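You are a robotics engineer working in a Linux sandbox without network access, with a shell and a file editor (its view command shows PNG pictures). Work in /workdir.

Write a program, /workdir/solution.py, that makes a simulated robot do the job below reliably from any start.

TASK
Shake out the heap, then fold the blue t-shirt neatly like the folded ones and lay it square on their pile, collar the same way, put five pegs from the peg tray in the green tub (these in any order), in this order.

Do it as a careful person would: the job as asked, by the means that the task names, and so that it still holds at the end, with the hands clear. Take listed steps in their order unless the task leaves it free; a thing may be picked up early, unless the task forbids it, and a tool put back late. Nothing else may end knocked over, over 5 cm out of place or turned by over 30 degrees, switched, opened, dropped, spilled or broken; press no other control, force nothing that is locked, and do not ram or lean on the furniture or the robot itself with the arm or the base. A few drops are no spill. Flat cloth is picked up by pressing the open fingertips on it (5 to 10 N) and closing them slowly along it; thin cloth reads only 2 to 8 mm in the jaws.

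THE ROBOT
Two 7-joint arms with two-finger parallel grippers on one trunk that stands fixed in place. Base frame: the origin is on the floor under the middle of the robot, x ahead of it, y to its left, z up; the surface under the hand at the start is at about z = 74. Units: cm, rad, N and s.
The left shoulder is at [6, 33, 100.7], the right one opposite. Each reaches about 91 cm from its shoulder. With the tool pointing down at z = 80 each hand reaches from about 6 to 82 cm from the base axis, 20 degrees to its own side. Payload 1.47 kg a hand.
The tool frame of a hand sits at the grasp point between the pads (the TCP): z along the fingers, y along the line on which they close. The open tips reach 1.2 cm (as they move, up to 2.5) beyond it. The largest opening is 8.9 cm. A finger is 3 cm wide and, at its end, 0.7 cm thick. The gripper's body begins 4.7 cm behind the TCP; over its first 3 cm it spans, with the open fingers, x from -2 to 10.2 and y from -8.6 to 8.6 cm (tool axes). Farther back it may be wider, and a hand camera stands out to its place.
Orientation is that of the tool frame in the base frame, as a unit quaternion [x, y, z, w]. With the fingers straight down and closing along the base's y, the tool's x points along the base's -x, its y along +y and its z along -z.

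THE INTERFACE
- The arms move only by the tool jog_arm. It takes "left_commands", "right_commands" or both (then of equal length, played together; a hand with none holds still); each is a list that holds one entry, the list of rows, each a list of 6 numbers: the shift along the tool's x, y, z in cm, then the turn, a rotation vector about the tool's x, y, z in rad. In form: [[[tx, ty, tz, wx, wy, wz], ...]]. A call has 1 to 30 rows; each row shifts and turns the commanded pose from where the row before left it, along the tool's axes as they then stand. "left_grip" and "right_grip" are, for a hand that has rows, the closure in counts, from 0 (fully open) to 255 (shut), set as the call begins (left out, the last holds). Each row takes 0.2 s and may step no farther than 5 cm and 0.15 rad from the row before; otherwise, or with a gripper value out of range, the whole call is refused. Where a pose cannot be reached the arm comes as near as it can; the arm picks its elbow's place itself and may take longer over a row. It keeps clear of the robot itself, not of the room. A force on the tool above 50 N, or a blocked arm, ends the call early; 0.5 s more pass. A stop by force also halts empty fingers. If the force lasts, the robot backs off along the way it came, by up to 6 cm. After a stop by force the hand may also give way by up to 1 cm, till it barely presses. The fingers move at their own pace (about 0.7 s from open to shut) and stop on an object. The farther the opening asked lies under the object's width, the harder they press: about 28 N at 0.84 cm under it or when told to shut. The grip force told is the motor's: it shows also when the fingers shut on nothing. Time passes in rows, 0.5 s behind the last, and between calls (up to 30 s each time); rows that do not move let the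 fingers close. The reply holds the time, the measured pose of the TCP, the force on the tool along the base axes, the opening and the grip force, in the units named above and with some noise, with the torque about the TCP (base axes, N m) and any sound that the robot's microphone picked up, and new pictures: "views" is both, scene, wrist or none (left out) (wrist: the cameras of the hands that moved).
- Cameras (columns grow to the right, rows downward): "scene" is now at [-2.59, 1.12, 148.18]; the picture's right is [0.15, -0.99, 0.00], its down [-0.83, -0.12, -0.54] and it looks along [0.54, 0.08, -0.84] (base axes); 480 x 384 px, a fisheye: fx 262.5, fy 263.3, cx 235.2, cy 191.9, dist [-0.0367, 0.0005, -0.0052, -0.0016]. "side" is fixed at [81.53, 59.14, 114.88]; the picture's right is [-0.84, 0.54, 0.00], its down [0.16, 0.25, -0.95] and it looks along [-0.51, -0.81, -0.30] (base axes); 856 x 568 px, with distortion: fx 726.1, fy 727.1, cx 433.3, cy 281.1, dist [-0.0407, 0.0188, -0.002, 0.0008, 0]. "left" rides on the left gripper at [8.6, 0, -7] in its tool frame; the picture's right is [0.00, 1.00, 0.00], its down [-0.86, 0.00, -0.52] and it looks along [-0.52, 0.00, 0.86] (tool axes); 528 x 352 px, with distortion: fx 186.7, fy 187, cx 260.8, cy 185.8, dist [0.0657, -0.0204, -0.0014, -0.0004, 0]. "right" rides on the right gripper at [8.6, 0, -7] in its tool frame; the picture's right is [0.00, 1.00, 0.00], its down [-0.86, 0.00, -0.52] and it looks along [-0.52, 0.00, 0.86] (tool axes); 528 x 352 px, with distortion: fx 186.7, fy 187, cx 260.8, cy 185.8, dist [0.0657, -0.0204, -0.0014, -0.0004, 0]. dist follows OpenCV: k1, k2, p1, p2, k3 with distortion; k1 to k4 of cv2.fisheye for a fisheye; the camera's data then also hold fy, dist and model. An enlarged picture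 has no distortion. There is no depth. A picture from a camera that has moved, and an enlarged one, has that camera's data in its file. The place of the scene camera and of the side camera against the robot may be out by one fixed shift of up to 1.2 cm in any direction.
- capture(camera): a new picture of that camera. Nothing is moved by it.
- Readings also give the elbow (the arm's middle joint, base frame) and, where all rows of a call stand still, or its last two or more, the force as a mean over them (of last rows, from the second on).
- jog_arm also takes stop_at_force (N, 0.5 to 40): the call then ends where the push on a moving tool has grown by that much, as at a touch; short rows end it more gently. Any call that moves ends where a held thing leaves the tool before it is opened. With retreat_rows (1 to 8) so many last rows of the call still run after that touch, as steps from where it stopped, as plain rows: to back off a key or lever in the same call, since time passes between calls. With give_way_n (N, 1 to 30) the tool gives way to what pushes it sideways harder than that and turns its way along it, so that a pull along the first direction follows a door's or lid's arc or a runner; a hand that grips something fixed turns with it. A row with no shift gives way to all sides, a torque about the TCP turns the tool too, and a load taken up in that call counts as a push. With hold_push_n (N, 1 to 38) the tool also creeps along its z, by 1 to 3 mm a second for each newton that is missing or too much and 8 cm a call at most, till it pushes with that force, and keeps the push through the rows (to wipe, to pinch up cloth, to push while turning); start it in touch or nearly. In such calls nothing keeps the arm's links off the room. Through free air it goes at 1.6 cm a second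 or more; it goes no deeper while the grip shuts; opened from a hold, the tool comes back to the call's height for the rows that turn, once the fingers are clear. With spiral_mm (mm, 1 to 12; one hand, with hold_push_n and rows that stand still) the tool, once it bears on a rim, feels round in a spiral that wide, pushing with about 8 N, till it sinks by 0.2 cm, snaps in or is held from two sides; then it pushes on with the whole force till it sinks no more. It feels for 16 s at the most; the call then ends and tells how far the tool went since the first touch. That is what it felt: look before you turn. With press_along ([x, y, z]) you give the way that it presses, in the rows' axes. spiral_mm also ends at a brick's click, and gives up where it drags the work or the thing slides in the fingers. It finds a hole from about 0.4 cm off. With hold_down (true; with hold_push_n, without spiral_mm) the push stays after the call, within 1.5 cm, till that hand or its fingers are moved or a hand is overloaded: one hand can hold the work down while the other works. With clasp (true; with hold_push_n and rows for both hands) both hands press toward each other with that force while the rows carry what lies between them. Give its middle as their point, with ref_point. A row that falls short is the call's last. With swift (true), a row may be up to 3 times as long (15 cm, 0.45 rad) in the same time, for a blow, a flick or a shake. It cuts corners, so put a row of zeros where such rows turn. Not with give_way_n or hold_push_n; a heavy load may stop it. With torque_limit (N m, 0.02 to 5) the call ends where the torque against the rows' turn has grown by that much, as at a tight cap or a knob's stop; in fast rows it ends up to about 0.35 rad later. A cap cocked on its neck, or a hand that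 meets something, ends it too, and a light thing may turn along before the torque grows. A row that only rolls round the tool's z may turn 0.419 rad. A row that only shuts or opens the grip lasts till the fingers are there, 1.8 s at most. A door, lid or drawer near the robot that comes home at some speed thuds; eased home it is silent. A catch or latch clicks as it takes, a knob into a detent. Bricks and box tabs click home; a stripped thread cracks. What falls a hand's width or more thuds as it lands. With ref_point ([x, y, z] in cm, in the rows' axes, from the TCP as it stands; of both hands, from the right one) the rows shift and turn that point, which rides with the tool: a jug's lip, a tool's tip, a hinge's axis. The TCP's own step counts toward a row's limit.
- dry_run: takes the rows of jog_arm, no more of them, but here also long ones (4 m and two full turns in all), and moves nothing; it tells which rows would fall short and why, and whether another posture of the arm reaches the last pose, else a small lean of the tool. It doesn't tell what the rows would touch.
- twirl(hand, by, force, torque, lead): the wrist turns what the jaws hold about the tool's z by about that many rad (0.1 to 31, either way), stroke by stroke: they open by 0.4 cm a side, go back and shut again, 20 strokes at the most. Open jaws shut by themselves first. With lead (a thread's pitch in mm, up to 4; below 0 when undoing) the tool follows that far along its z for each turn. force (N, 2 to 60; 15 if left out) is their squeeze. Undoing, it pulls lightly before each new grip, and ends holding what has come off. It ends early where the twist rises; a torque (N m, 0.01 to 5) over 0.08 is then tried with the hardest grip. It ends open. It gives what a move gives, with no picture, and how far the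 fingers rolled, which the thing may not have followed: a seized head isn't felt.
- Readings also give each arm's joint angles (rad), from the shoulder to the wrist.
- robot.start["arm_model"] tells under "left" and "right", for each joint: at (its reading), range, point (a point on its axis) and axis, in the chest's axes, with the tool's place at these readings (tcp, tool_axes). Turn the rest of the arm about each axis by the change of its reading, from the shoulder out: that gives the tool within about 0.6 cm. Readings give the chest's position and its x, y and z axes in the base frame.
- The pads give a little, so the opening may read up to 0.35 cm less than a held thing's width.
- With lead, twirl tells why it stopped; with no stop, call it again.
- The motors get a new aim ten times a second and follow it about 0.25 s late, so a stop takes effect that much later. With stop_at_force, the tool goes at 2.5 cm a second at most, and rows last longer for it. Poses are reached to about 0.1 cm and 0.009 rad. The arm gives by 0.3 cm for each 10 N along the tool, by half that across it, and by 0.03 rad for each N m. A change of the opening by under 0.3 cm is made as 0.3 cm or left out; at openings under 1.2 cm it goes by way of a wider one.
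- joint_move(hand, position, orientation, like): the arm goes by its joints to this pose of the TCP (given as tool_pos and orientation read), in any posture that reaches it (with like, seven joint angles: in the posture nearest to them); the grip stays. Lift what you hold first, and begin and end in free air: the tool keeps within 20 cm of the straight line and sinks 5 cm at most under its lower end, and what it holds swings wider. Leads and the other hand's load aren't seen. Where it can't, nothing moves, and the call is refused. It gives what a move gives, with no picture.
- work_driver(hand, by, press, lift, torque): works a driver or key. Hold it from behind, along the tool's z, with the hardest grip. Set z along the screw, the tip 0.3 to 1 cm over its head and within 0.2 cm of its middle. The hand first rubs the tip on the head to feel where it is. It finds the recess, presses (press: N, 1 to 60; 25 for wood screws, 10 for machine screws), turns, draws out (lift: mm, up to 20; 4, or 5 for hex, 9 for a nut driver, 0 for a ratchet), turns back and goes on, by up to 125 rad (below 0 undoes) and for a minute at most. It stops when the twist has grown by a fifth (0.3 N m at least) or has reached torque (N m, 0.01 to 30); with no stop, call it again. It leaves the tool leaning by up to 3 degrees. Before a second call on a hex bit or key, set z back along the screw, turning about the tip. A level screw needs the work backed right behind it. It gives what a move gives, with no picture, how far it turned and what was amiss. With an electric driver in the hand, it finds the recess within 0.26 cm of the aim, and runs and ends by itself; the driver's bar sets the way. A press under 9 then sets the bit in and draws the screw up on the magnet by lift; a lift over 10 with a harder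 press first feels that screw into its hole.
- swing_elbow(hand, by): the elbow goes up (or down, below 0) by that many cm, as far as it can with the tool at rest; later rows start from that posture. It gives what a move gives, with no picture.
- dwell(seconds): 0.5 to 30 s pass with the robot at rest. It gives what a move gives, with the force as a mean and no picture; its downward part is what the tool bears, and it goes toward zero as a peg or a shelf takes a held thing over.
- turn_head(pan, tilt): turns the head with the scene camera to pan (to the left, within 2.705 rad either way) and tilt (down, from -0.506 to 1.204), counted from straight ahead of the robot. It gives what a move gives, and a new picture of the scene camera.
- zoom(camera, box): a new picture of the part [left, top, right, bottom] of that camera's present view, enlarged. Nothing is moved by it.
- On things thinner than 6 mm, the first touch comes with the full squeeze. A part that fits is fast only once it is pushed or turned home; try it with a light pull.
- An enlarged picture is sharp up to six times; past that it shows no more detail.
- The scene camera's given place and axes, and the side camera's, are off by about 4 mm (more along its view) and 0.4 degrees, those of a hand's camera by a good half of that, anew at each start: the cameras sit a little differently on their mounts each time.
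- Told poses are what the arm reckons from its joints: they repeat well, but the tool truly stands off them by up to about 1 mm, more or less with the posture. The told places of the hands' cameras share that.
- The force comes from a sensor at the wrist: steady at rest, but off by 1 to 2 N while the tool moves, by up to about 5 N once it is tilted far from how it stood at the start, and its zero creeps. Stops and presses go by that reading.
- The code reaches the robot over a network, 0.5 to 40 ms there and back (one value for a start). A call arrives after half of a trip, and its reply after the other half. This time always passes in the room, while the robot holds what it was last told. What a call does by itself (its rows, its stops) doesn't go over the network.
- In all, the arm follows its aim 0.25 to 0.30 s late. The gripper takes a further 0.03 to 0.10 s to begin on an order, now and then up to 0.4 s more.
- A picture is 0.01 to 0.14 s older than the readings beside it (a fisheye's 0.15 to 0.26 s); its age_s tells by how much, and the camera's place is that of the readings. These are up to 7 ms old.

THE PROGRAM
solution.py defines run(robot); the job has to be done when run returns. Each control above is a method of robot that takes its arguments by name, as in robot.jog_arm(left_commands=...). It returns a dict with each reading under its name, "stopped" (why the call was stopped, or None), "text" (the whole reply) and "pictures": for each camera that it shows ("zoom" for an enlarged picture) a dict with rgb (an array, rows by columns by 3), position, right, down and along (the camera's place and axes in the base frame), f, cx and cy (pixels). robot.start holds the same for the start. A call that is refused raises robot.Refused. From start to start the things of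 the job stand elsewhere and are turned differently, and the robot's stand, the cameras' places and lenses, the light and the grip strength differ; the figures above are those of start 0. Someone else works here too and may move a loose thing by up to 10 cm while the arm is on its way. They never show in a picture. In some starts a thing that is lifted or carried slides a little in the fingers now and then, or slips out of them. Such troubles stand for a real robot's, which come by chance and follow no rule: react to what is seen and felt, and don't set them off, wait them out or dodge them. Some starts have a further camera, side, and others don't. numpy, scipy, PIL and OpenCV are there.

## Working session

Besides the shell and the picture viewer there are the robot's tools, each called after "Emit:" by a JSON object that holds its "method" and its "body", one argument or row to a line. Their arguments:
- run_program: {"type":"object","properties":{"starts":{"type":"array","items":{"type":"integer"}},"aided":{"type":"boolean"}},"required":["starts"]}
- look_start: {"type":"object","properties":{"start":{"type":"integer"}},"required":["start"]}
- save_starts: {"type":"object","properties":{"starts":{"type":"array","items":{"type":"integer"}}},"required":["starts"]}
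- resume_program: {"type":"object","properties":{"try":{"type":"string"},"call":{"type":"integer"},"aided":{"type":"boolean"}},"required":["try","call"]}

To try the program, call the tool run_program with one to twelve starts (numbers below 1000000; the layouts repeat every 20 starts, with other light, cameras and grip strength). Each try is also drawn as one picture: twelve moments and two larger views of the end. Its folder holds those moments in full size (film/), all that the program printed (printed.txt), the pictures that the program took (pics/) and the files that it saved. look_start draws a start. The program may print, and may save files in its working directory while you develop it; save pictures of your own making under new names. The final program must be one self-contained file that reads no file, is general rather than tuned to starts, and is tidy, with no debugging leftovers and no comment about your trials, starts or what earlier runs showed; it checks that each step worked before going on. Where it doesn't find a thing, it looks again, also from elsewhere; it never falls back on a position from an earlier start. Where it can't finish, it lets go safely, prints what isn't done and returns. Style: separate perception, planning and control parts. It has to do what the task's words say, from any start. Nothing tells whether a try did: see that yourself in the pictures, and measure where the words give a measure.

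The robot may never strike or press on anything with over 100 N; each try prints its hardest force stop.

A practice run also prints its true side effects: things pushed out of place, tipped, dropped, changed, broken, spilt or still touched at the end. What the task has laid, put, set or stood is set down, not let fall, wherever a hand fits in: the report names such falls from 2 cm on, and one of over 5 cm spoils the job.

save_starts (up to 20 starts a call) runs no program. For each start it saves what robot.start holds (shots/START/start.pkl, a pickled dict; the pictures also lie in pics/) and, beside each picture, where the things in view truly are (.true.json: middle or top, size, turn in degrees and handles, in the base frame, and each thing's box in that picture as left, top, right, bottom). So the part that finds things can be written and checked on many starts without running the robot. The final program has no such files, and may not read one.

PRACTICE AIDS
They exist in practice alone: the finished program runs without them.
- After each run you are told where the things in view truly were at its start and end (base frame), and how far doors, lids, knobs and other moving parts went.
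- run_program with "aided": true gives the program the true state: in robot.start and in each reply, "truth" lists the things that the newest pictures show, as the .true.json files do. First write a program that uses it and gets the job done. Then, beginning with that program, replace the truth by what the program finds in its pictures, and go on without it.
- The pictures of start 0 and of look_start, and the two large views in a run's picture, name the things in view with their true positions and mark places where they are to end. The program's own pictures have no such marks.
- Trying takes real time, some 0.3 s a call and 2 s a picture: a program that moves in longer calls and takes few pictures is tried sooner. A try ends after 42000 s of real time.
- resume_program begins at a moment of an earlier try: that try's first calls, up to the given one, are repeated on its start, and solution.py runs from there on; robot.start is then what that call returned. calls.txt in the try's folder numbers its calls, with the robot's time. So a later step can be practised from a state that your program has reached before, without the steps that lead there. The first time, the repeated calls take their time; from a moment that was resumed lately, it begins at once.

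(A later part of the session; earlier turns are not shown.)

```bash
cd /workdir && cat dev/src/a_head.py dev/src/b_cam.py dev/src/e_ctl.py
```

```text
"""Shakes out a t-shirt, folds it, lays it on the pile and puts five pegs in the tub.

Lengths are in cm and angles in rad. On a shirt, u runs from the collar to the hem and v to the left of that.
"""
from contextlib import suppress
from itertools import permutations

import cv2
import numpy as np
from scipy.ndimage import gaussian_filter1d
from scipy.optimize import least_squares
from scipy.spatial import cKDTree
from scipy.spatial.transform import Rotation
from scipy.stats import theilslopes
import time, json, builtins, sys  #DEV
np.set_printoptions(precision=1, suppress=True, linewidth=170)  #DEV
_LOG = open('log.txt', 'w'); _T0 = time.time()  #DEV
def _r(x): return round(float(x), 2) if isinstance(x, (float, np.floating)) else {k: _r(v) for k, v in x.items()} if isinstance(x, dict) else [_r(v) for v in x] if isinstance(x, (list, tuple)) else x  #DEV
def log(*a): builtins.print(*[_r(x) for x in a], file=_LOG, flush=True)  #DEV

TABLE = 74.0
QUARTER = np.pi / 2
SIDE = {"left": 1, "right": -1}
OTHER = {"left": "right", "right": "left"}


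class Trouble(Exception):
    """A step that could not be done."""


# ---------------------------------------------------------------- geometry

def vec(*values):
    return np.array(values, float)


def norm(v):
    return float(np.linalg.norm(v))


def unit(v):
    return v / max(norm(v), 1e-9)


def heading(angle):
    return vec(np.cos(angle), np.sin(angle))


def bearing(v):
    return float(np.arctan2(v[1], v[0]))


def leftward(v):
    return vec(-v[1], v[0])


def wrap(angle, period=2 * np.pi):
    return (angle + period / 2) % period - period / 2


def turn(rotvec):
    return Rotation.from_rotvec(rotvec).as_matrix()


def rotvec(matrix):
    return Rotation.from_matrix(matrix).as_rotvec()


def distances(points, point):
    return np.linalg.norm(points - point, axis=-1)


def at_height(points, z):
    return np.concatenate([points, np.full(np.shape(points)[:-1] + (1,), z)], -1)


def resample(points, step):
    """Points at equal distances along a closed polyline."""
    points = np.vstack([points, points[:1]])
    run_length = np.r_[0, np.cumsum(np.linalg.norm(np.diff(points, axis=0), axis=1))]
    at = np.arange(0, run_length[-1], step)
    return np.column_stack([np.interp(at, run_length, column) for column in points.T])


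def normals(outline, span):
    """The outward normals of an anticlockwise outline."""
    along = np.roll(outline, -span, 0) - np.roll(outline, span, 0)
    return along[:, ::-1] * [1, -1] / (np.linalg.norm(along, axis=1, keepdims=True) + 1e-9)


def bends(outline, span):
    """By how much an anticlockwise outline turns to the left at each point."""
    edge = outline @ [1, 1j]
    return np.angle((np.roll(edge, -span) - edge) * np.conj(edge - np.roll(edge, span)))


class Frame:
    """Axes u and v on the table."""

    def __init__(self, origin, yaw):
        self.origin, self.yaw = vec(*origin), float(yaw)
        self.u, self.v = heading(yaw), leftward(heading(yaw))

    def at(self, u, v):
        return self.origin + np.multiply.outer(u, self.u) + np.multiply.outer(v, self.v)

    def local(self, points):
        return (points - self.origin) @ np.column_stack([self.u, self.v])
    def __repr__(self): return f"<{self.origin} {np.degrees(self.yaw):.1f} {getattr(self, 'size', '')}>"  #DEV


class Box(Frame):
    """A rectangle around its origin."""

    def __init__(self, origin, yaw, size):
        super().__init__(origin, yaw)
        self.size = vec(*size)

    @classmethod
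    def around(cls, points):
        yaw = wrap(np.radians(cv2.minAreaRect(points.astype(np.float32))[2]), np.pi / 2)
        return cls.aligned(points, yaw)

    @classmethod
    def aligned(cls, points, yaw):
        frame = Frame((0, 0), yaw)
        local = frame.local(points)
        return cls(frame.at(*(local.min(0) + local.max(0)) / 2), yaw, np.ptp(local, axis=0))

    def lengthwise(self):
        """The same rectangle with u along its longer side."""
        return self if self.size[0] >= self.size[1] else Box(self.origin, self.yaw + QUARTER, self.size[::-1])

    def moved(self, start, end):
        """The rectangle as it rides on a frame that goes from one place to another."""
        return Box(end.at(*start.local(self.origin)), self.yaw + end.yaw - start.yaw, self.size)

    def corners(self):
        return self.at(*(np.array([(1, 1), (-1, 1), (-1, -1), (1, -1)]) * self.size / 2).T)

    def gap(self, points):
        """How far the points lie outside; below 0 inside."""
        beyond = np.abs(self.local(points)) - self.size / 2
        return np.linalg.norm(np.maximum(beyond, 0), axis=-1) + np.minimum(beyond.max(-1), 0)



# -------------------------------------------------------------- perception

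class Picture:
    """A picture together with the geometry of the camera that took it."""

    def __init__(self, data, mount_error=np.zeros(6)):
        self.data, self.rgb = data, data["rgb"]
        self.place = np.array(data["position"], float) + mount_error[:3]
        self.axes = np.array([data["right"], data["down"], data["along"]], float) @ turn(mount_error[3:]).T
        self.focal = vec(data["f"], data.get("fy", data["f"]))
        self.centre = vec(data["cx"], data["cy"])
        self.dist = np.array(data.get("dist", [0] * 5), float)
        self.fisheye = data.get("model") == "fisheye"

    def project(self, points):
        c = (np.asarray(points, float) - self.place) @ self.axes.T
        k = self.dist
        if self.fisheye:
            r = np.hypot(c[..., 0], c[..., 1]) + 1e-9
            angle = np.arctan2(r, c[..., 2])
            gain = angle * np.polyval([k[3], k[2], k[1], k[0], 1], angle ** 2) / r
            x, y = c[..., 0] * gain, c[..., 1] * gain
        else:
            depth = np.maximum(c[..., 2], 1e-3)
            x, y = c[..., 0] / depth, c[..., 1] / depth
            r2 = np.minimum(x * x + y * y, 3.5)
            gain = np.polyval([k[4], k[1], k[0], 1], r2)
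            x, y = (x * gain + 2 * k[2] * x * y + k[3] * (r2 + 2 * x * x),
                    y * gain + 2 * k[3] * x * y + k[2] * (r2 + 2 * y * y))
        return np.stack([x, y], -1) * self.focal + self.centre

    def cast(self, points, z):
        """Where the lines of sight through these points reach a height."""
        rays = points - self.place
        return (self.place + rays * (z - self.place[2]) / rays[:, 2:])[:, :2]

    def hidden(self, points, rods):
        """Which of these points lie behind one of the rods."""
        rays = points - self.place
        rays /= np.linalg.norm(rays, axis=1, keepdims=True)
        behind = np.zeros(len(points), bool)
        for start, end, radius in rods:
            for ball in np.linspace(start, end, 12) - self.place:
                behind |= np.linalg.norm(np.cross(rays, ball), axis=1) < radius
        return behind

    def sample(self, points):
        """The colours seen at a grid of points, black where they are out of view."""
        uv = self.project(points).astype(np.float32)
        return cv2.remap(self.rgb, uv[..., 0], uv[..., 1], cv2.INTER_LINEAR)


class Plan:
    """A picture redrawn as seen from straight above, for things at one height."""

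    def __init__(self, picture, z, box, cell=0.2):
        self.x0, x1, self.y0, y1 = box
        self.cell = cell
        self.x, self.y = np.meshgrid(np.arange(self.x0, x1, cell), np.arange(self.y0, y1, cell), indexing="ij")
        self.rgb = picture.sample(np.stack([self.x, self.y, np.full_like(self.x, z)], -1))

    def points(self, mask):
        return np.column_stack([self.x[mask], self.y[mask]])

    def cells(self, points):
        return ((points - [self.x0, self.y0]) / self.cell)[..., ::-1].astype(np.float32)

    def values(self, image, points):
        cells = self.cells(points)
        flat = cells.reshape(-1, cells.shape[-2], 2)
        return cv2.remap(image, flat, None, cv2.INTER_LINEAR, borderMode=cv2.BORDER_REPLICATE).reshape(cells.shape[:-1])

    def cover(self, points, margin):
        """The mask of the hull of these points, grown by a margin."""
        hull = cv2.convexHull(self.cells(points).round().astype(np.int32))
        mask = cv2.fillConvexPoly(np.zeros(self.x.shape, np.uint8), hull, 1)
        return cv2.polylines(mask, [hull], True, 1, 1 + int(2 * margin / self.cell)) > 0

    def patches(self, mask, least):
        """The connected parts of a mask that have so many square cm, the largest first."""
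        count, labels, stats, _ = cv2.connectedComponentsWithStats(mask.astype(np.uint8))
        order = 1 + np.argsort(-stats[1:count, cv2.CC_STAT_AREA])
        return [labels == i for i in order if stats[i, cv2.CC_STAT_AREA] * self.cell ** 2 >= least]

    def outline(self, mask, step=0.5):
        """The outer edge of a patch, anticlockwise."""
        contours = cv2.findContours(mask.astype(np.uint8), cv2.RETR_EXTERNAL, cv2.CHAIN_APPROX_NONE)[0]
        edge = max(contours, key=len)[:, 0, ::-1] * self.cell + [self.x0, self.y0]
        if cv2.contourArea(edge.astype(np.float32), oriented=True) < 0:
            edge = edge[::-1]
        return resample(gaussian_filter1d(edge, 1.5, axis=0, mode="wrap"), step)


def tint(rgb, channel, against, blur=0.8):
    """How much one colour channel outweighs another, whatever the brightness and the picture's colour cast."""
    smooth = cv2.GaussianBlur(rgb.astype(np.float32), (0, 0), blur)
    ratio = np.log((smooth[..., channel] + 8) / (smooth[..., against] + 8))
    lit = (smooth.max(2) > 40) & (smooth.max(2) < 245)
    if lit.sum() < 50:
        return np.zeros_like(ratio)
    bright = lit & (smooth.mean(2) >= np.percentile(smooth.mean(2)[lit], 85))
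    return np.where(smooth.max(2) > 12, ratio - np.median(ratio[bright]), 0)


def blue_mask(rgb):
    return (tint(rgb, 2, 0) > 0.25) & (tint(rgb, 2, 1) > 0.1) & (rgb[..., 0] < 200)


def green_mask(rgb):
    return (tint(rgb, 1, 0) > 0.25) & (tint(rgb, 1, 2) > 0.08)


def orange_mask(rgb):
    return (tint(rgb, 0, 1) > 0.16) & (tint(rgb, 0, 2) > 0.35) & (rgb[..., 0] > 50)


def window(point, reach):
    return point[0] - reach, point[0] + reach, point[1] - reach, point[1] + reach


# ----------------------------------------------------------------- control

class Arms:
    """Moves the hands by aims for their fingertips, and takes pictures."""

    def __init__(self, robot):
        self.robot, self.state = robot, robot.start
        self.aims = {hand: aim(self.tip(hand), self.tip(hand)[2]) for hand in SIDE}
        self.holding = set()
        self.view, self.mount_error = None, np.zeros(6)
        self.calls = 0; self.reply = robot.start  #DEV

    def call(self, name, **arguments):
        reply = getattr(self.robot, name)(**arguments)
        self.calls += 1; self.reply = reply  #DEV
        if reply.get('stopped') and 'stop_at_force' not in arguments: log('   STOPPED', name, reply['stopped'])  #DEV
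        if "left_tool_pos" in reply:
            self.state = reply
        return reply

    def note(self, tag):  #DEV
        r = self.state  #DEV
        log(f"[{self.calls} {r['clock']}s {time.time() - _T0:.0f}] {tag} L", self.tip('left'), r['left_opening'], vec(*r['left_force']), 'R', self.tip('right'), r['right_opening'], vec(*r['right_force']), 'j1j3', vec(*r['left_joint angles'])[[0, 2]], vec(*r['right_joint angles'])[[0, 2]])  #DEV
        t = self.truth()  #DEV
        if t: log('      hem', t['own_corners'][:2], 'slv', t['own_corners'][2:], 'neck', t['neck'], 'open', t['lies_open'], 'top', t['top_z'])  #DEV
    def truth(self, name='blue t-shirt'):  #DEV
        return next((t for t in self.reply.get('truth', []) if t['name'] == name), None)  #DEV
    def pose(self, hand):
        return vec(*self.state[hand + "_tool_pos"]), Rotation.from_quat(self.state[hand + "_orientation"]).as_matrix()

    def tip(self, hand):
        position, axes = self.pose(hand)
        return position + TIP * axes[:, 2]

    def span(self):
        return norm(self.tip("left") - self.tip("right"))

    def opening(self, hand):
        return self.state[hand + "_opening"]

    def tension(self):
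        """How hard the hands pull on each other, both together."""
        across = unit(self.tip("left") - self.tip("right"))
        return float((vec(*self.state["right_force"]) - vec(*self.state["left_force"])) @ across)

    def links(self):
        """Both arms as thick rods: their ends and their radius."""
        rods = []
        for hand in SIDE:
            position, axes = self.pose(hand)
            elbow, flange = vec(*self.state[hand + "_elbow"]), position - 24.7 * axes[:, 2]
            wrist = flange - 7.6 * unit(np.cross(axes[:, 2], np.cross(flange - elbow, axes[:, 2])))
            rods += [(SHOULDER[hand], elbow, 8), (elbow, wrist, 8), (flange, position - 8 * axes[:, 2], 6),
                     (position - 8 * axes[:, 2], position + TIP * axes[:, 2], 3.5),
                     (position - 7 * axes[:, 2], position + axes @ vec(9, 0, -7), 3.5)]
        return rods

    def shifted(self, hand, xy=(0, 0), z=0.0):
        return self.aims[hand] + vec(*xy, z, 0, 0, 0)

    def lift(self, hands):
        """Raises these hands above all that stands on the table."""
        low = {hand: self.shifted(hand, z=TABLE + 14 - self.aims[hand][2]) for hand in hands
               if self.tip(hand)[2] < TABLE + 12}
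        if low:
            self.move(low)

    def take_posture(self, goals):
        """Brings empty hands to their aims by the joints, which also sets the elbows up again."""
        self.lift(goals)
        waiting = sorted(goals, key=lambda hand: SIDE[hand] * (self.aims[hand][1] - goals[hand][1]))
        for hand in waiting * 2:
            if hand in waiting and self._joint_move(hand, goals[hand]):
                waiting.remove(hand)
        if waiting:
            self.move({hand: goals[hand] for hand in waiting})

    def _joint_move(self, hand, goal):
        position, axes = tool_pose(hand, goal)
        like = solve_arm(hand, self.robot.start["arm_model"][hand], self.state["chest position"], goal)
        try:
            reply = self.call("joint_move", hand=hand, position=position.tolist(), like=like.tolist(),
                              orientation=Rotation.from_matrix(axes).as_quat().tolist())
        except self.robot.Refused:
            log('   REFUSED', hand, goal, sys.exc_info()[1])  #DEV
            return False
        if norm(self.tip(hand) - goal[:3]) > 2:
            self.aims[hand][:3] = self.tip(hand)
            raise Trouble("an arm was stopped on its way: " + str(reply["stopped"]))
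        if np.abs(like - reply[hand + '_joint angles']).max() > 1: log('   POSTURE', hand, goal, like, reply[hand + '_joint angles'])  #DEV
        self.aims[hand] = goal.copy()
        return True

    def park(self, hands=SIDE):
        """Puts empty hands aside, out of the head's view of the table."""
        self.take_posture({hand: PARK[hand] for hand in hands if norm(self.tip(hand) - PARK[hand][:3]) > 1})

    def _path(self, waypoints, hands, step, twist):
        """Row by row: the leg of the way, and for each moving hand its position, its axes and its aim."""
        now = {hand: np.r_[self.tip(hand), self.aims[hand][3:]] for hand in hands}
        slack = {hand: rotvec(self.pose(hand)[1] @ tool_pose(hand, now[hand])[1].T) for hand in hands}
        rows = [{hand: self.pose(hand) + (now[hand],) for hand in hands}]
        for leg, waypoint in enumerate(waypoints):
            goal = {hand: waypoint.get(hand, now[hand]) for hand in hands}
            count = max(1, int(np.ceil(max(norm((goal[hand] - now[hand])[:3]) for hand in hands) / step)),
                        int(max(abs(goal[hand][3] - now[hand][3]) for hand in hands) / 0.8))
            for share in np.arange(1, count + 1) / count:
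                start, end = rows[-1], {}
                for hand in hands:
                    target = now[hand] + (goal[hand] - now[hand]) * share
                    axes = turn(slack[hand] * (1 - share)) @ tool_pose(hand, target)[1]
                    end[hand] = target[:3] - TIP * axes[:, 2], rotvec(start[hand][1].T @ axes), target
                parts = max(max(norm(end[hand][1]), norm(end[hand][0] - start[hand][0]) / 35) for hand in hands)
                for part in np.linspace(0, 1, 1 + max(1, int(np.ceil(parts / twist))))[1:]:
                    rows.append({hand: (start[hand][0] + (end[hand][0] - start[hand][0]) * part,
                                        start[hand][1] @ turn(end[hand][1] * part), end[hand][2]) for hand in hands})
                    rows[-1]["leg"] = leg
            now, slack = goal, {hand: np.zeros(3) for hand in hands}
        return rows[1:]

    def move(self, *waypoints, step=4.5, jaws=None, **options):
        """Goes through the waypoints, each a dict of aims by hand. False where a touch that was asked for ends it."""
        hands = [hand for hand in SIDE if any(hand in waypoint for waypoint in waypoints)]
        for hand, opening in (jaws or {}).items():
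            options[hand + "_grip"] = closure(opening)
        for _ in range(4):
            row = self._play(self._path(waypoints, hands, step, 0.4 if options.get("swift") else 0.135), hands, options)
            if row is None:
                return True
            if self.state["stopped"]:
                if "stop_at_force" in options:
                    return False
                if "blocked" not in self.state["stopped"]:
                    raise Trouble("a hand was stopped on its way: " + self.state["stopped"])
            waypoints = waypoints[row["leg"]:]
            self._ease(hands)
        raise Trouble("a place was out of reach")

    def _ease(self, hands):
        """Draws arms that can't go on back a little, and raises elbows that have sunk."""
        self.call("jog_arm", **{hand + "_commands": [[[0, 0, -0.7, 0, 0, 0]] * 2] for hand in hands})
        for hand in hands:
            if abs(self.state[hand + "_joint angles"][2]) > 0.6:
                with suppress(self.robot.Refused):
                    self.call("swing_elbow", hand=hand, by=15)

    def _play(self, rows, hands, options):
        """Sends the rows. If they end early, gives the one at which that happened."""
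        for first in range(0, len(rows), 30):
            batch, arguments = rows[first:first + 30], dict(options)
            for hand in hands:
                poses = [self.pose(hand)] + [row[hand][:2] for row in batch]
                steps = [np.r_[axes.T @ (there - here), rotvec(axes.T @ next_axes)]
                         for (here, axes), (there, next_axes) in zip(poses, poses[1:])]
                if first and len(steps) < 30 and not options.get("swift"):
                    steps = [steps[0] / 2] * 2 + steps[1:]
                most = vec(14.9, 0.44) if options.get("swift") else vec(4.99, 0.149)
                steps = [step / max(1, norm(step[:3]) / most[0], norm(step[3:]) / most[1]) for step in steps]
                arguments[hand + "_commands"] = [[step.tolist() for step in steps]]
            stopped = self.call("jog_arm", **arguments)["stopped"]
            off = [max(norm(self.pose(hand)[0] - row[hand][0]) for hand in hands) for row in batch]
            ended = bool(stopped) or off[-1] > 1.5
            row = batch[np.argmin(off)] if ended else batch[-1]
            self.aims.update({hand: row[hand][2] for hand in hands})
            if ended:
                if not stopped: log('   SHORT', [(hand, batch[-1][hand][2], self.tip(hand), self.state[hand + '_joint angles']) for hand in hands], [l for l in self.state['text'].split('\n') if 'row' in l])  #DEV
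                return row
        return None

    def nudge(self, shifts, rest=2, **options):
        """Shifts hands without turning them, by the rows given in base axes, and lets them come to rest."""
        for hand, rows in shifts.items():
            options[hand + "_commands"] = [[[*(self.pose(hand)[1].T @ row), 0, 0, 0] for row in rows] + [[0] * 6] * rest]
        stopped = self.call("jog_arm", **options)["stopped"]
        for hand in shifts:
            self.aims[hand] = np.r_[self.tip(hand), self.aims[hand][3:]]
        if stopped:
            raise Trouble("a hand was stopped on its way: " + stopped)

    def still(self, hands, rows=1, jaws=None, **options):
        """Rows without motion, to work the jaws or to press."""
        for hand in hands:
            options[hand + "_commands"] = [[[0] * 6] * rows]
            if jaws is not None:
                options[hand + "_grip"] = closure(jaws)
        self.call("jog_arm", **options)

    def pinch(self, pinches, push=7):
        """Presses the fingertips on the cloth and shuts them along it; a hand that gets nothing tries further in."""
        log('   pinch', [(p.hand, p.aim[:2], np.degrees(p.aim[3]), p.lean, p.aim[5]) for p in pinches])  #DEV
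        self.take_posture({pinch.hand: pinch.aim + vec(0, 0, 15 - 4 * pinch.lean, 0, 0, 0) for pinch in pinches})
        for inset in (0, 0.8, 2.4):
            near = {pinch.hand: pinch.aim + vec(*-inset * pinch.outward, 1.2 + 1.6 * np.sin(pinch.lean), 0, 0, 0)
                    for pinch in pinches}
            self.move({hand: goal + vec(0, 0, 4, 0, 0, 0) for hand, goal in near.items()}, near,
                      jaws={pinch.hand: pinch.opening for pinch in pinches})
            down = unit(-sum(self.pose(hand)[1][2] for hand in near)).tolist()
            self.still(near, 6, hold_push_n=push, press_along=down)
            self.still(near, 6, jaws=0, hold_push_n=push, press_along=down)
            self.note('shut')  #DEV
            self.holding |= {hand for hand in near if self.opening(hand) > 0.1}
            pinches = [pinch for pinch in pinches if pinch.hand not in self.holding]
            if not pinches:
                return
            log('   MISS', [p.hand for p in pinches])  #DEV
            self.still([pinch.hand for pinch in pinches], jaws=2)
        raise Trouble("the fingers did not get hold of the cloth")

    def release(self, hands, away=None, opening=2.4):
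        """Opens the jaws and slides them off the cloth."""
        hands = list(hands)
        self.still(hands, jaws=opening)
        self.holding -= set(hands)
        if away is not None:
            self.move({hand: self.shifted(hand, away[hand], 0.5) for hand in hands}, step=1.5)

    def tighten(self, enough, stride, widest=80):
        """Moves the hands apart until the cloth between them pulls that much harder."""
        across = unit(self.tip("left") - self.tip("right"))
        self.still(SIDE, 3)
        slack, pull = self.tension(), 0.0
        while pull < enough and self.span() < widest:
            step = np.interp(pull, [0.2 * enough, 0.7 * enough], [stride, 1.2])
            self.nudge({hand: [side * across * step / 2] for hand, side in SIDE.items()})
            pull = self.tension() - slack
            log('   span', self.span(), 'pull', pull, 'slack', slack)  #DEV

    def shake(self, stroke, times):
        """Swings the holding hands to and fro, fast."""
        rows = [stroke, -stroke] * times
        self.nudge({hand: rows for hand in self.holding}, 3, swift=True)

    def look(self):
        self.view = Picture(self.call("turn_head", pan=0.15, tilt=0.8)["pictures"]["scene"])

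    def capture(self, hand):
        return Picture(self.call("capture", camera=hand)["pictures"][hand])

    def zoom(self, points):
        """An enlarged picture from the head that holds these points of the table."""
        pixels, size = self.view.project(at_height(np.array(points, float), TABLE)), self.view.rgb.shape[1::-1]
        box = np.r_[np.clip(pixels.min(0), 0, size), np.clip(pixels.max(0), 0, size)]
        reply = self.call("zoom", camera="scene", box=[int(side) for side in box])
        return Picture(reply["pictures"]["zoom"], self.mount_error)
```

```bash
cd /workdir && cat dev/src/c_see.py
```

```text
WHOLE_TABLE = (20, 105, -72, 88)
TRAY_RIM, TUB_RIM, PEG_LEVEL = TABLE + 1.2, TABLE + 6, TABLE + 1.8

HALF_WIDTH = 23.3


class Room:
    """What stands on the table."""

    def __init__(self, edge, pile, top, tray, peg_tray, tub, pegs=0):
        self.edge, self.pile, self.top, self.tray = edge, pile, top, tray
        self.peg_tray, self.tub, self.pegs = peg_tray, tub, pegs

    def put_tray(self, frame):
        """Notes a new place of the linen tray, with the pile on it."""
        self.pile, self.tray = (box.moved(self.tray, frame) for box in (self.pile, self.tray))

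    def clearance(self, points):
        """How far these points are from the trays, the tub and the table's edge."""
        gaps = [box.gap(points) for box in (self.tray, self.peg_tray, self.tub)]
        return np.min(gaps + [points[..., 0] - self.edge], 0)

    def free_strip(self):
        """From which y to which the table is free."""
        return max(box.corners()[:, 1].max() for box in (self.peg_tray, self.tub)), self.tray.corners()[:, 1].min()


def find_table_edge(picture, y):
    """The x at which the bright table top ends toward the robot."""
    plan = Plan(picture, TABLE, (10, 40, y - 20, y + 20))
    light = np.log(plan.rgb.mean(2) + 10)
    rise = gaussian_filter1d(np.median(np.gradient(light, axis=0), axis=1), 1.5)
    peak = (rise >= np.roll(rise, 1)) & (rise >= np.roll(rise, -1)) & (rise > 0.35 * rise.max())
    return float(plan.x[peak, 0].max())


def find_pile(picture, top, box=WHOLE_TABLE):
    """The rectangle of the largest blue thing that fills one, with its outline."""
    plan = Plan(picture, top, box, 0.25)
    for patch in plan.patches(blue_mask(plan.rgb), 500):
        outline = plan.outline(patch)
        pile = Box.around(outline).lengthwise()
        if cv2.contourArea(outline.astype(np.float32)) > 0.78 * pile.size.prod():
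            pile.outline = outline
            return pile
    return None


def find_tub(picture, box=WHOLE_TABLE):
    """The green tub's rim, with u across its narrow way."""
    plan = Plan(picture, TUB_RIM, box, 0.25)
    for patch in plan.patches(green_mask(plan.rgb), 60):
        tub = Box.around(plan.points(patch))
        if tub.size[0] > tub.size[1]:
            tub = Box(tub.origin, wrap(tub.yaw + np.pi / 2, np.pi), tub.size[::-1])
        if tub.size[1] < 26:
            return tub
    return None


def find_pegs(picture, box=WHOLE_TABLE, cell=0.2):
    """The orange pegs, with u along each."""
    plan = Plan(picture, PEG_LEVEL, box, cell)
    mask = cv2.morphologyEx(orange_mask(plan.rgb).astype(np.uint8), cv2.MORPH_CLOSE, np.ones((3, 3), np.uint8))
    pegs = []
    for patch in plan.patches(mask, 3):
        points = plan.points(patch)
        along = np.linalg.svd(points - points.mean(0), full_matrices=False)[2][0]
        peg = Box.aligned(points, wrap(bearing(along), np.pi))
        if 4.5 < peg.size[0] < 11 and peg.size[1] < 5:
            pegs.append(peg)
    return pegs


def fit_tray(picture, guess, reach, turns, rims=((0, 0), (0, 1), (1, 0), (1, 1))):
    """A cream tray near a guess, by the step in yellowness at these rims, each given by its axis and its end."""
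    plan = Plan(picture, TRAY_RIM, window(guess.origin, norm(guess.size) / 2 + reach + 1))
    yellow = tint(plan.rgb, 1, 2)
    yellow = np.where(blue_mask(plan.rgb) | orange_mask(plan.rgb) | green_mask(plan.rgb), np.nan, yellow)
    shifts, along = np.arange(-reach, reach, 0.1)[:, None], np.linspace(-0.35, 0.35, 40)[None]
    best = -np.inf, guess
    for yaw in guess.yaw + np.arange(-turns, turns + 0.001, 0.01):
        frame, total, limits = Frame(guess.origin, yaw), 0, np.outer(guess.size / 2, [-1, 1])
        for axis, end in rims:
            out = (guess.size[axis] / 2 + shifts) * (2 * end - 1)
            line = np.broadcast_arrays(out, along * guess.size[1 - axis])
            rows = plan.values(yellow, frame.at(*(line[::-1] if axis else line)))
            step = np.nan_to_num(np.clip(rows[:-6] - rows[6:], -0.06, 0.06)).mean(1)
            total += step.max()
            moved = end if (axis, 1 - end) in rims else [0, 1]
            limits[axis, moved] += out[np.argmax(gaussian_filter1d(step, 2)) + 3, 0] - limits[axis, end]
        if total > best[0]:
            best = total, Box(frame.at(*limits.mean(1)), yaw, np.ptp(limits, axis=1))
    return best[1]


def find_linen_tray(picture, pile):
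    return fit_tray(picture, Box(pile.origin, pile.yaw, pile.size + [2, 5.5]), 2.5, 0.05, ((1, 0), (1, 1)))


def find_rim(picture, tray, side):
    """The linen tray, set right by one of its long rims."""
    return fit_tray(picture, tray, 2.2, 0.09, ((1, int(side > 0)),))


def find_peg_tray(picture, pegs):
    row = Box.around(np.vstack([peg.corners() for peg in pegs]))
    return fit_tray(picture, Box(row.origin, row.yaw, row.size + [6, 3]), 2.5, 0.12)


def outline_shift(picture, seen, true):
    """How far a thing's outline is seen off its true place, by the edges that face away from the camera."""
    outward = normals(true, 3)
    away = np.sum(outward * (true - picture.place[:2]), axis=1) > 0.15 * distances(true, picture.place[:2])
    true, outward, tree, shift = true[away], outward[away], cKDTree(seen), np.zeros(2)
    for tolerance in (4, 3, 2, 1, 0.7, 0.5):
        misfit = np.sum((seen[tree.query(true + shift)[1]] - true - shift) * outward, axis=1)
        near = np.abs(misfit) < tolerance
        shift += np.linalg.lstsq(outward[near], misfit[near], rcond=None)[0]
    return shift


def find_mount_error(picture, seen, true):
    """The least shift and turn of the head camera that bring places seen with it onto their true ones."""
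    pixels = picture.project(seen)

    def misfit(error):
        off = Picture(picture.data, error).project(true) - pixels
        return np.r_[off.ravel() / 0.5, error[:3] / 0.8, error[3:] / 0.005]

    return least_squares(misfit, np.zeros(6), x_scale=[1] * 3 + [0.01] * 3).x


class Cloth:
    """The outline of the loose shirt, without the stretches where an arm or the pile hides it."""

    def __init__(self, picture, room, rods, z=TABLE + 0.6):
        plan = Plan(picture, z, (room.edge - 12, 105, -50, 80), 0.25)
        corners = room.pile.corners()
        pile = np.vstack([picture.cast(at_height(corners, level), z) for level in (TABLE, room.top)])
        parts = plan.patches(blue_mask(plan.rgb) & ~plan.cover(pile, 0.9), 20)
        outlines = [plan.outline(part) for part in parts if plan.points(part)[:, 0].max() > room.edge + 3]
        if not outlines:
            raise Trouble("the shirt is not in sight")
        self.all, self.all_outward = np.vstack(outlines), np.vstack([normals(outline, 4) for outline in outlines])
        cut = plan.cover(pile, 1.6) | (cv2.erode(plan.rgb.max(2), np.ones((7, 7))) == 0)
        self.sure = ~picture.hidden(at_height(self.all, z), rods) & (plan.values(np.float32(cut), self.all) < 0.5)
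        if self.sure.sum() < 20:
            raise Trouble("the shirt is hidden")
        self.points, self.outward = self.all[self.sure], self.all_outward[self.sure]
        self.sharp_bend, self.bend, self.broad_bend = (
            np.hstack([bends(outline, span) for outline in outlines])[self.sure] for span in (3, 6, 34))
        self.middle = plan.points(parts[0]).mean(0)

    def tip(self, direction, near=None, within=5.0):
        """The point that stands out farthest in a direction, or None."""
        points = self.points if near is None else self.points[distances(self.points, near) < within]
        return points[np.argmax(points @ direction)] if len(points) else None

    def pointing(self, tip):
        """The direction in which the cloth points at a tip."""
        return unit(tip - self.all[distances(self.all, tip) < 4].mean(0))

    def reach(self, frame, axis, sign, at, band=1.0):
        """How far the cloth reaches along one axis of a frame, at a place on the other; nan where it isn't seen."""
        local = frame.local(self.points)
        found = sign * local[np.abs(local[:, 1 - axis] - at) < band, axis]
        return float(found.max()) if len(found) else np.nan


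def find_hem(cloth, held):
    """The hem's corners, by hand, if the shirt lies before the holding hands with a long, straight end. Else None."""
    free = cloth.points[cloth.points[:, 0] < held[0] - 12]
    if not len(free):
        return None
    corners = {hand: free[np.argmax(free @ [-1, 0.9 * side])] for hand, side in SIDE.items()}
    across = corners["left"] - corners["right"]
    width, depth = norm(across), held[0] - max(corner[0] for corner in corners.values())
    if not 34 < width < 51 or depth < 25 or abs(bearing(across) - QUARTER) > 0.28:
        return None
    end = Frame(corners["right"], bearing(leftward(across)))
    bulge = [cloth.reach(end, 0, 1, -v) for v in np.linspace(2, width - 2, 15)]
    return corners if -1.5 < np.nanmin(bulge) and np.nanmax(bulge) < 4.8 else None


def hem_side(cloth, held):
    """The hand that has a corner of the hem, if that shows: the shirt spreads wider on the other side. Else None."""
    x, y = (cloth.points - held).T
    if not all(cloth.reach(Frame(held, 0), 0, -1, v, 1.5) > 24 for v in (-8, 8)):
        return None
    to_left = y[x < -11].max() + y[x < -11].min()
    return None if abs(to_left) < 6 else "right" if to_left > 0 else "left"


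def hung_by_sleeve(cloth, held, hand):
    """Whether a hand has the tip of a sleeve rather than the neck, by how deep the shirt hung on its side."""
    return cloth.reach(Frame(held, 0), 0, -1, 8 * SIDE[hand], 1.5) > 26.7


def find_collar(cloth, frame, within):
    """The point midway between the neck's two corners, near a frame's origin. Else None."""
    sharp = (cloth.sharp_bend > 0.5) & (distances(cloth.points, frame.origin) < within + 8)
    corners = list(zip(cloth.points[sharp], cloth.sharp_bend[sharp]))
    best = 0, None
    for (left, one), (right, other) in permutations(corners, 2):
        neck = Frame((left + right) / 2, bearing(left - right) - QUARTER)
        if 12 < norm(left - right) < 16 and abs(wrap(neck.yaw - frame.yaw)) < 0.35 \
                and norm(neck.origin - frame.origin) < within and one + other > best[0] \
                and all(-3.5 < cloth.reach(neck, 0, -1, v) < 0.3 for v in (-2.5, 2.5)):
            best = one + other, neck.origin
    return best[1]


def find_body(cloth, lane):
    """The frame of a shirt whose upper part lies flat along a lane, by its neck and its sides. Else None."""
    collar = find_collar(cloth, lane, 11)
    log('   collar', collar)  #DEV
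    if collar is None:
        return None
    frame = Frame(collar, lane.yaw)
    left, right = (cloth.reach(frame, 1, side, 35, 3) for side in (1, -1))
    left = left if left > 0 else 2 * HALF_WIDTH - right
    body = Frame(collar, bearing(frame.at(35, (left - right) / 2) - collar))
    folded_in = any(0 < cloth.reach(body, 1, side, 15, 6) < 24 for side in (1, -1))
    log('   body', body, 'width', left + right, 'shoulders', [cloth.reach(body, 1, side, 15, 6) for side in (1, -1)])  #DEV
    return body if 43.5 < left + right < 51 and not folded_in and abs(body.yaw - lane.yaw) < 0.2 else None


def find_edge(cloth, frame, axis, sign, places):
    """A straight edge of the folded shirt: how far it lies along an axis at 0 on the other, and its slope. Else None."""
    reach = np.array([cloth.reach(frame, axis, sign, at, 0.5) for at in places])
    seen = reach > (25 if axis == 0 else 5)
    if seen.sum() < 6:
        return None
    slope, offset = theilslopes(reach[seen], places[seen], method="joint")[:2]
    return offset, slope


def find_folded(cloth, guess, across):
    """The frame of a shirt that is folded to its length, by its collar and by the given stretch of its far crease.

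    What is hidden is taken from the guess.
    """
    collar = find_collar(cloth, guess, 5)
    frame = Frame(guess.origin if collar is None else collar, guess.yaw)
    crease = find_edge(cloth, frame, 0, 1, np.arange(*across))
    log('   located', collar, crease)  #DEV
    return Frame(frame.origin, frame.yaw - (np.clip(crease[1], -0.2, 0.2) if crease else 0))


def track(cloth, guess, pattern, within):
    """The frame in which a part of the outline that was seen before fits the cloth now, or else the guess."""
    tree, pivot, frame = cKDTree(cloth.points), pattern.mean(0), guess
    for tolerance in np.geomspace(within, 0.7, 8):
        points, centre = frame.at(*pattern.T), frame.at(*pivot)
        gap, nearest = tree.query(points)
        outward, near = cloth.outward[nearest], gap < tolerance
        misfit = np.sum((cloth.points[nearest] - points) * outward, axis=1)[near]
        lever = np.sum((points - centre)[:, ::-1] * [-1, 1] * outward, axis=1)
        effect = np.column_stack([outward, lever / 15])[near]
        step = np.linalg.solve(effect.T @ effect + 2 * np.eye(3), effect.T @ misfit)
        turned = Frame(centre + step[:2], frame.yaw + step[2] / 15)
        frame = Frame(turned.at(*-pivot), turned.yaw)
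    log('   track', frame, 'fit', int(near.sum()), 'of', len(gap), 'collar', find_collar(cloth, frame, 5))  #DEV
    return frame if near.sum() > 18 and norm(frame.origin - guess.origin) < 1.5 * within else guess


def find_packet(cloth, guess):
    """The rectangle of the folded shirt, with u along its right edge from the collar to the crease. Else None."""
    edge = find_edge(cloth, guess, 1, -1, np.arange(8.0, 32))
    if not edge:
        return None
    frame = Frame(guess.at(0, -edge[0]), guess.yaw - edge[1])
    near = -np.nanmean([cloth.reach(frame, 0, -1, v, 3.5) for v in (4, 17.5)])
    far = np.nanmedian([cloth.reach(frame, 0, 1, v) for v in range(7, 20, 2)])
    width = np.nanmedian([cloth.reach(frame, 1, 1, u) for u in range(8, 32, 2)])
    return None if np.isnan(near + far + width) else Box(frame.at((near + far) / 2, width / 2), frame.yaw, (far - near, width))


def find_overhang(picture, pile, z, end):
    """How far the cloth reaches beyond the sides and one end of the pile, in that half of it."""
    stack = find_pile(picture, z, window(pile.origin, 32))
    if not stack:
        return np.inf
    local = pile.local(stack.outline)
    half = local[end * local[:, 0] > 0]
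    log('      beyond end,left,right', vec((end * half[:, 0]).max() - pile.size[0] / 2, half[:, 1].max() - pile.size[1] / 2, -half[:, 1].min() - pile.size[1] / 2))  #DEV
    return float((np.abs(half) - pile.size / 2).max())


def find_height(pictures, pile, top):
    """How high the stack's plain half stands above the pile, by the levels at which two pictures of it agree."""
    u, v = np.meshgrid(np.arange(-17, 3, 0.125), np.arange(-13, 13, 0.125), indexing="ij")
    blur = lambda image, cells: cv2.GaussianBlur(image, (0, 0), cells)
    heights, agreement = np.arange(0, 9, 0.15), []
    for height in heights:
        seen = [picture.sample(at_height(pile.at(u, v), top + height)).astype(np.float32) for picture in pictures]
        one, other = (blur(light, 1.5) - blur(light, 6) for light in np.log(np.mean(seen, -1) + 5))
        agreement.append(blur(one * other, 14) / np.sqrt(blur(one ** 2, 14) * blur(other ** 2, 14) + 1e-12))
    return float(np.percentile(heights[np.argmax(agreement, 0)][(np.abs(u + 7) < 6) & (np.abs(v) < 9)], 75))


def find_scoop(picture, collar, z, within):
    """The seam of a neck that is cut deep, as at a shirt's front: how clearly it shows, and its lowest point."""
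    plan = Plan(picture, z, window(collar.at(6, 0), 15 + within), 0.1)
    light = np.log(plan.rgb.mean(2).astype(np.float32) + 5)
    seams = np.clip(cv2.GaussianBlur(light, (0, 0), 4.5) - cv2.GaussianBlur(light, (0, 0), 1.2), -0.05, 0.05)
    depth, middle, bend, v = np.meshgrid(np.arange(5.5, 11, 0.1), np.arange(-within, within + 0.1, 0.5),
                                         np.arange(0.05, 0.13, 0.01), np.linspace(-6, 6, 40), indexing="ij")
    contrast = plan.values(seams, collar.at(depth - bend * v ** 2, middle + v)).mean(-1)
    best = np.unravel_index(np.argmax(contrast), contrast.shape)
    return float(contrast[best]), vec(depth[best][0], middle[best][0])
```

```bash
cd /workdir && cat dev/src/d_plan.py
```

```text
# ---------------------------------------------------------------- planning

TIP = 2.5          # how far the nearly shut fingertips reach beyond the TCP
STRETCH = 61.5     # the longest distance from shoulder to wrist that is used
REACH = 84.0       # how far from its shoulder a hand can pinch on the table
SHELF = (57, 124)  # the hand's axis stays in front of this x or under this z
DROP = 65.5        # how far the neck hangs below a pinch at the hem
HANG = TABLE + DROP + 4
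DOWN = np.diag([1.0, -1.0, -1.0])
SHOULDER = {hand: vec(6, 33 * side, 100.7) for hand, side in SIDE.items()}


def aim(xy, z, yaw=0.0, lean=0.0, tilt=0.0):
    """A goal for a hand: its fingertips' place, the bearing of its camera, its least lean and its sideways tilt."""
    return vec(xy[0], xy[1], z, yaw, lean, tilt)


PARK = {"left": aim((42, 48), 102), "right": aim((42, -32), 102)}


def lean_needed(hand, tip):
    """The least lean away from the shoulder with which the fingertips reach a point, clear of the shelves."""
    offset = tip - SHOULDER[hand]
    lean = np.linspace(-0.4, 2.2, 261)
    out = norm(offset[:2]) - (24.7 + TIP) * np.sin(lean) - 7.6 * np.cos(lean)
    up = offset[2] + (24.7 + TIP) * np.cos(lean) - 7.6 * np.sin(lean)
    back = np.linspace(0, 30, 31)[:, None]
    x = tip[0] - back * np.sin(lean) * unit(offset[:2])[0]
    z = tip[2] + back * np.cos(lean)
    spare, headroom = STRETCH - np.hypot(out, up), np.maximum(SHELF[0] - x, SHELF[1] - z).min(0)
    return lean[np.argmax(100 * np.minimum(spare, 0) + np.minimum(headroom, 0))]


def tool_pose(hand, goal):
    """The TCP's position and axes for an aim."""
    tip, (yaw, lean, tilt) = goal[:3], goal[3:]
    outward = unit((tip - SHOULDER[hand])[:2])
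    upright = turn([0, 0, yaw]) @ turn([tilt, 0, 0]) @ DOWN
    lean = max(lean, lean_needed(hand, tip) - min(np.arcsin(upright[:2, 2] @ outward), 0))
    axes = turn(lean * vec(outward[1], -outward[0], 0)) @ upright
    return tip - TIP * axes[:, 2], axes


def solve_arm(hand, model, chest, goal):
    """Joint angles for an aim, near the posture with the elbow up and the wrist unwound."""
    position, axes = tool_pose(hand, goal)
    towards = bearing(goal[:2] - SHOULDER[hand][:2])
    angles = vec(0, -0.2, 0, 1.8, 0, 1.5, SIDE[hand] * (goal[3] - towards))
    for _ in range(60):
        spin, shift, joints = np.eye(3), np.array(chest, float), []
        for point, axis, change in zip(np.array(model["point"]), np.array(model["axis"]), angles - model["at"]):
            joints.append((spin @ point + shift, spin @ axis))
            own = turn(unit(axis) * change)
            shift, spin = shift + spin @ (point - own @ point), spin @ own
        tcp = spin @ model["tcp"] + shift
        error = np.r_[(position - tcp) / 30, rotvec(axes @ (spin @ np.transpose(model["tool_axes"])).T)]
        jacobian = np.array([np.r_[np.cross(axis, tcp - point) / 30, axis] for point, axis in joints]).T
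        step = jacobian.T @ np.linalg.solve(jacobian @ jacobian.T + 0.003 * np.eye(6), error)
        angles = np.clip(angles + step * min(1, 0.3 / (np.abs(step).max() + 1e-9)), *np.transpose(model["range"]))
    return angles


def closure(opening):
    return int(np.interp(opening, [0, 4.0, 4.75, 5.4, 8.87], [245, 140, 120, 100, 0])) if opening else 255


def abreast(frame, u, half, z, angle=0.0):
    """Aims for both hands, to either side of a frame's axis and turned inward by an angle."""
    return {hand: aim(frame.at(u, side * half), z, frame.yaw - side * angle) for hand, side in SIDE.items()}


def along_edge(frame, places, v, z, lag=0.0, hanging=True):
    """Aims for both hands on an edge that runs along a frame's u. The right wrist may lag behind in a turn to the right.

    Each place is a u and how much deeper in the cloth than the other one it lies.
    """
    return {hand: aim(frame.at(u, v - deeper * (not hanging)), z - deeper * hanging, frame.yaw + lag * (hand == "right"))
            for hand, (u, deeper) in places.items()}


class Pinch:
    """Open fingertips set astride an edge of the cloth: level, with the outer one a little lower."""

    def __init__(self, hand, point, outward, yaw=None, opening=4.7, lean=0.0, z=TABLE + 0.2):
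        self.hand, self.point, self.outward, self.opening = hand, point, outward, opening
        self.radius = norm(point - SHOULDER[hand][:2])
        towards = bearing(point - SHOULDER[hand][:2])
        wanted = towards if yaw is None else yaw
        twist = wanted + wrap(bearing(outward) - QUARTER - wanted, np.pi) - towards
        self.lean = max(lean, lean_needed(hand, vec(*point, z)))
        free = max(np.arcsin(0.08 / max(self.lean, 0.08)), 0.15)
        half_turns = np.round(twist / np.pi) if self.lean < 0.3 else 0
        twist = np.clip(half_turns * np.pi + np.clip(wrap(twist, np.pi), -free, free), -2.85, 2.85)
        self.aim = aim(point, z, towards + twist, lean)
        for _ in range(3):
            closing = tool_pose(hand, self.aim)[1][:, 1]
            self.aim[5] += np.arcsin(closing[2]) + 0.07 * np.clip(2 * closing[:2] @ outward, -1, 1)

    def hanging_yaw(self):
        """The hand's bearing that turns the pinched tip toward the right, however it lay, as far as the wrist goes."""
        return np.clip(wrap(self.aim[3] - bearing(self.outward) - QUARTER + 0.8) - 0.8, -1.7, 1.0)

    def possible(self, room):
        fingers = Box(self.point, self.aim[3], (3, self.opening + 1.4))
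        return self.radius <= REACH and room.clearance(resample(fingers.corners(), 1)).min() > 0.8


def pinch_near(hand, cloth, room, spot, outward, inset, within=5.0, **options):
    """A pinch at a spot of the cloth's edge or else at the nearest one where the fingers have room, or None."""
    gaps = distances(cloth.points, spot)
    order = np.argsort(gaps)[:np.sum(gaps < within)]
    for point, normal in [(spot, outward)] + list(zip(cloth.points[order], cloth.outward[order])):
        pinch = Pinch(hand, point - inset * normal, normal, **options)
        if pinch.possible(room):
            return pinch
    return None


def pinch_tip(cloth, room, merits):
    """A pinch at a pointed part of the cloth. The merits tell by hand how welcome each point of the outline is."""
    hands = list(merits)
    merit = np.array([merits[hand] + 6 * cloth.bend + 17 * cloth.broad_bend for hand in hands])
    for which, i in zip(*np.unravel_index(np.argsort(-merit, axis=None)[:np.isfinite(merit).sum()], merit.shape)):
        outward = cloth.pointing(cloth.points[i])
        pinch = Pinch(hands[which], cloth.points[i] - 1.8 * outward, outward, opening=5.4)
        if pinch.possible(room):
            return pinch
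    raise Trouble("no part of the shirt can be reached")


def pinch_sideways(cloth, room):
    """A pinch at the tip that stands out farthest to a side, where a heap's height does not distort its outline."""
    out = 2.5 * np.abs(cloth.points[:, 1] - cloth.middle[1])
    return pinch_tip(cloth, room, {"right": out + 2, "left": out})


def pinch_farthest(hand, cloth, room, place):
    """A pinch at the tip that lies farthest from a place."""
    return pinch_tip(cloth, room, {hand: 2 * distances(cloth.points, place)})


def pinch_lowest(cloth, room, held):
    """A pinch at the tip that hung lowest, by the hand on its side."""
    x, y = (cloth.points - held).T
    return pinch_tip(cloth, room, {hand: np.where((side * y >= 0) & (x < -9), -x, -np.inf) for hand, side in SIDE.items()})


def pinch_below(hand, cloth, room, held):
    """A pinch at the tip that hung on the side of a hand."""
    x, y = (cloth.points - held).T
    return pinch_tip(cloth, room, {hand: np.where(x < -9, 0.5 * SIDE[hand] * y - x - 7 * cloth.broad_bend, -np.inf)})


def pinch_hem(corners, cloth, room, slant):
    """Pinches at both corners of a hem that points to the robot or to its right, or None.

    The fingers close along the hem, or with a slant of 1 toward the corners.
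    """
    across = unit(corners["left"] - corners["right"])
    outward = leftward(across)
    if not slant:
        pinches = []
        for hand, side in SIDE.items():
            frame = Frame(corners[hand], bearing(outward))
            hem, edge = cloth.reach(frame, 0, 1, side * 2.5, 1.0), cloth.reach(frame, 1, -side, -2, 1.0)
            spot = frame.at(np.clip(np.nan_to_num(hem), -1, 1.5) - 1.4, -side * np.clip(np.nan_to_num(edge), -1, 1.5))
            pinches.append(pinch_near(hand, cloth, room, spot, side * across, 1.0, 3.5, yaw=bearing(-outward), opening=4.4))
        return pinches if all(pinches) else None
    pinches = [pinch_near(hand, cloth, room, corners[hand], unit(outward + side * across), 1.3, 3.5,
                          yaw=bearing(-outward) - side * 1.5 * QUARTER) for hand, side in SIDE.items()]
    return pinches if all(pinches) else None


def pinch_shoulder(hand, side, frame, cloth, room, **options):
    """A pinch as far out on the top edge of a sleeve as the fingers have room, clear of the layer that lies on it."""
    u, v = frame.local(cloth.points).T
    fit = (u > 8) & (u < 22) & (side * v > 15) & (cloth.outward @ frame.u < 0.1)
    for i in np.argsort(np.where(fit, 0.25 * u - side * v, np.inf))[:fit.sum()]:
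        inset = np.clip(side * v[i] - HALF_WIDTH - 2.8, 0, 0.7)
        pinch = Pinch(hand, cloth.points[i] - inset * cloth.outward[i], cloth.outward[i], **options)
        if pinch.possible(room):
            return pinch
    raise Trouble("a sleeve can't be reached")


def pinch_side(hand, side, frame, cloth, room, places, **options):
    """A pinch on a side edge, at the first of these u at which the fingers have room."""
    for u in places:
        v = side * (cloth.reach(frame, 1, side, u) - 0.9)
        if side * v > 8:
            pinch = Pinch(hand, frame.at(u, v), side * frame.v, **options)
            if pinch.possible(room):
                return pinch
    raise Trouble("an edge of the shirt can't be reached")


def plan_middle(room):
    """A frame at the table's edge, midway between the linen tray and the things to the right."""
    return Frame((room.edge, np.clip(np.mean(room.free_strip()), -5, 20)), 0)


def plan_lane(room):
    """Where to lay the shirt out: its collar near, and with room for the fingers to its right."""
    u, v = np.transpose([(9, 26), (13, 29), (18, 29), (23, 28), (28, 27), (36, 27)])

    def cost(lane):
        right = min(box.gap(lane.at(u, -v)).min() for box in (room.peg_tray, room.tub))
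        body, sleeve = (room.tray.gap(lane.at(u, reach)).min() for reach in (24.5, v))
        return np.maximum([4 - right, 1.5 - body, 2 - sleeve], 0) ** 2 @ [1, 1, 0.05] + 0.1 * abs(lane.origin[1] - 6)

    return min((Frame((max(room.edge + 4.5, 29), y), 0) for y in np.arange(-8, 24, 0.5)), key=cost)


def plan_slide(room, frame):
    """By how much the shirt has to go to the right, to be in reach and clear of the linen tray."""
    right, left = room.free_strip()
    return frame.at(15, 0)[1] - max(min(5, left - 37), right + 14)


def has_room(room, body):
    """Whether a shirt that lies there leaves the fingers room to fold it."""
    places = body.at(*np.transpose([(0, 0), (12, -27), (18, -28), (24, -27), (33, -24), (10, 23.5), (35, 23.5)]))
    return bool(np.all(room.clearance(places) > [0.7, 0.8, 0.8, 0.8, 3.2, 0, 0]))


def plan_tray_strokes(room, limit):
    """How the linen tray goes to the left of a y, where both hands reach it, and turns a quarter to the left.

    Each stroke is a grip on a long rim (its u and its side) and the frames that the tray passes. The tray trails
    behind the grip, which can't bear much twist, and its corners keep off the wall.
    """
    home, turned = room.tray, QUARTER + room.tray.yaw - room.pile.yaw
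    x, y = home.origin
    slanted, across = Frame((65.5, y - 8.7), 1.0), Frame((54.5, limit + 21.5), turned)
    return [((-14, -1), [home, Frame((min(x - 1.5, 45), y - 5.3), 0), slanted]),
            ((0, 1), [slanted, Frame((57.5, 0.6 * slanted.origin[1] + 0.4 * across.origin[1]), 1.3), across]),
            ((0, -1), [across, Frame((max(room.edge + 18, 44.5), across.origin[1]), turned)])]


def between(start, end):
    """Frames at small steps from one to another, without the first."""
    steps = np.linspace(vec(*start.origin, start.yaw), vec(*end.origin, end.yaw), 6)
    return [Frame(step[:2], step[2]) for step in steps[1:]]


def on_rim(frame, width, grip, height):
    """The left hand's aim so high above its grip on a long rim of the linen tray, tilted away from the pile."""
    u, side = grip
    place = frame.at(u, side * (width / 2 - 0.05 + 0.18 * height))
    return {"left": aim(place, TABLE + 0.55 + height, frame.yaw, 0, -0.18 * side)}


class Flap:
    """A part of the shirt that both hands turn over a line, while the rest of the shirt keeps its outline.

    The line and that outline are given in the shirt's frame. The line has its u toward the flap.
    """

    def __init__(self, shirt, line, span, short, rest=None):
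        self.shirt, self.rest, self.line, self.span = shirt, rest, line, span
        self.places, self.attitudes, self.further = {}, {}, dict.fromkeys(SIDE, -short)

    @property
    def crease(self):
        return Frame(self.shirt.at(*self.line.origin), self.shirt.yaw + self.line.yaw)

    def hold(self, hand, point, yaw, lean=0.0, turns=True):
        """Notes where and how a hand has the flap while that lies out flat."""
        self.places[hand], self.attitudes[hand] = self.crease.local(point), (yaw, lean, turns)

    def slacken(self, by, hands=SIDE):
        """Brings these hands nearer to the middle between both, along the crease."""
        middle = np.mean(list(self.places.values()), 0)[1]
        for hand in hands:
            self.places[hand][1] -= np.sign(self.places[hand][1] - middle) * by / len(hands)

    def aims(self, swing, height):
        """The hands at a swing from 1 (the flap out flat) to -1 (over), and at a share of the flap's width up.

        Each turns with its piece of cloth. A leaning hand, which passes under the other arm, keeps low and turns early.
        """
        aims = {}
        for hand, (radius, v) in self.places.items():
            yaw, lean, turns = self.attitudes[hand]
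            point = self.crease.at(radius * swing + min(swing, 0) * self.further[hand], v)
            turned, rise = (max(2 * swing - 1, -1), min(radius, 16)) if lean else (swing, radius)
            twist = wrap(yaw - self.crease.yaw - QUARTER, np.pi) * turns
            if abs(twist) > 1.1:
                twist = SIDE[hand] * (twist * SIDE[hand] % np.pi)
            yaw += (twist if turned > 0 else np.clip(twist, -0.95, 0.95)) * turned - twist
            lean *= np.clip((norm(point - SHOULDER[hand][:2]) - 36) / 22, 0, 1)
            aims[hand] = aim(point, TABLE + 0.9 + height * rise + 1.3 * (swing < 0), yaw, lean)
        return aims

    def overshoot(self, cloth):
        """How far the cloth still reaches beyond the crease on each hand's side, or None if that can't be seen."""
        along = np.arange(*self.span, 2.0)
        beyond = np.array([cloth.reach(self.crease, 0, 1, v) for v in along])
        seen = beyond > -8
        log('   beyond', beyond)  #DEV
        if seen.sum() < 3:
            return None
        ends = {hand: np.clip(place[1], *self.span) for hand, place in self.places.items()}
        return {hand: np.average(beyond[seen], weights=np.exp(-(2.4 * (along[seen] - end) / np.ptp(along)) ** 2))
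                for hand, end in ends.items()}
```

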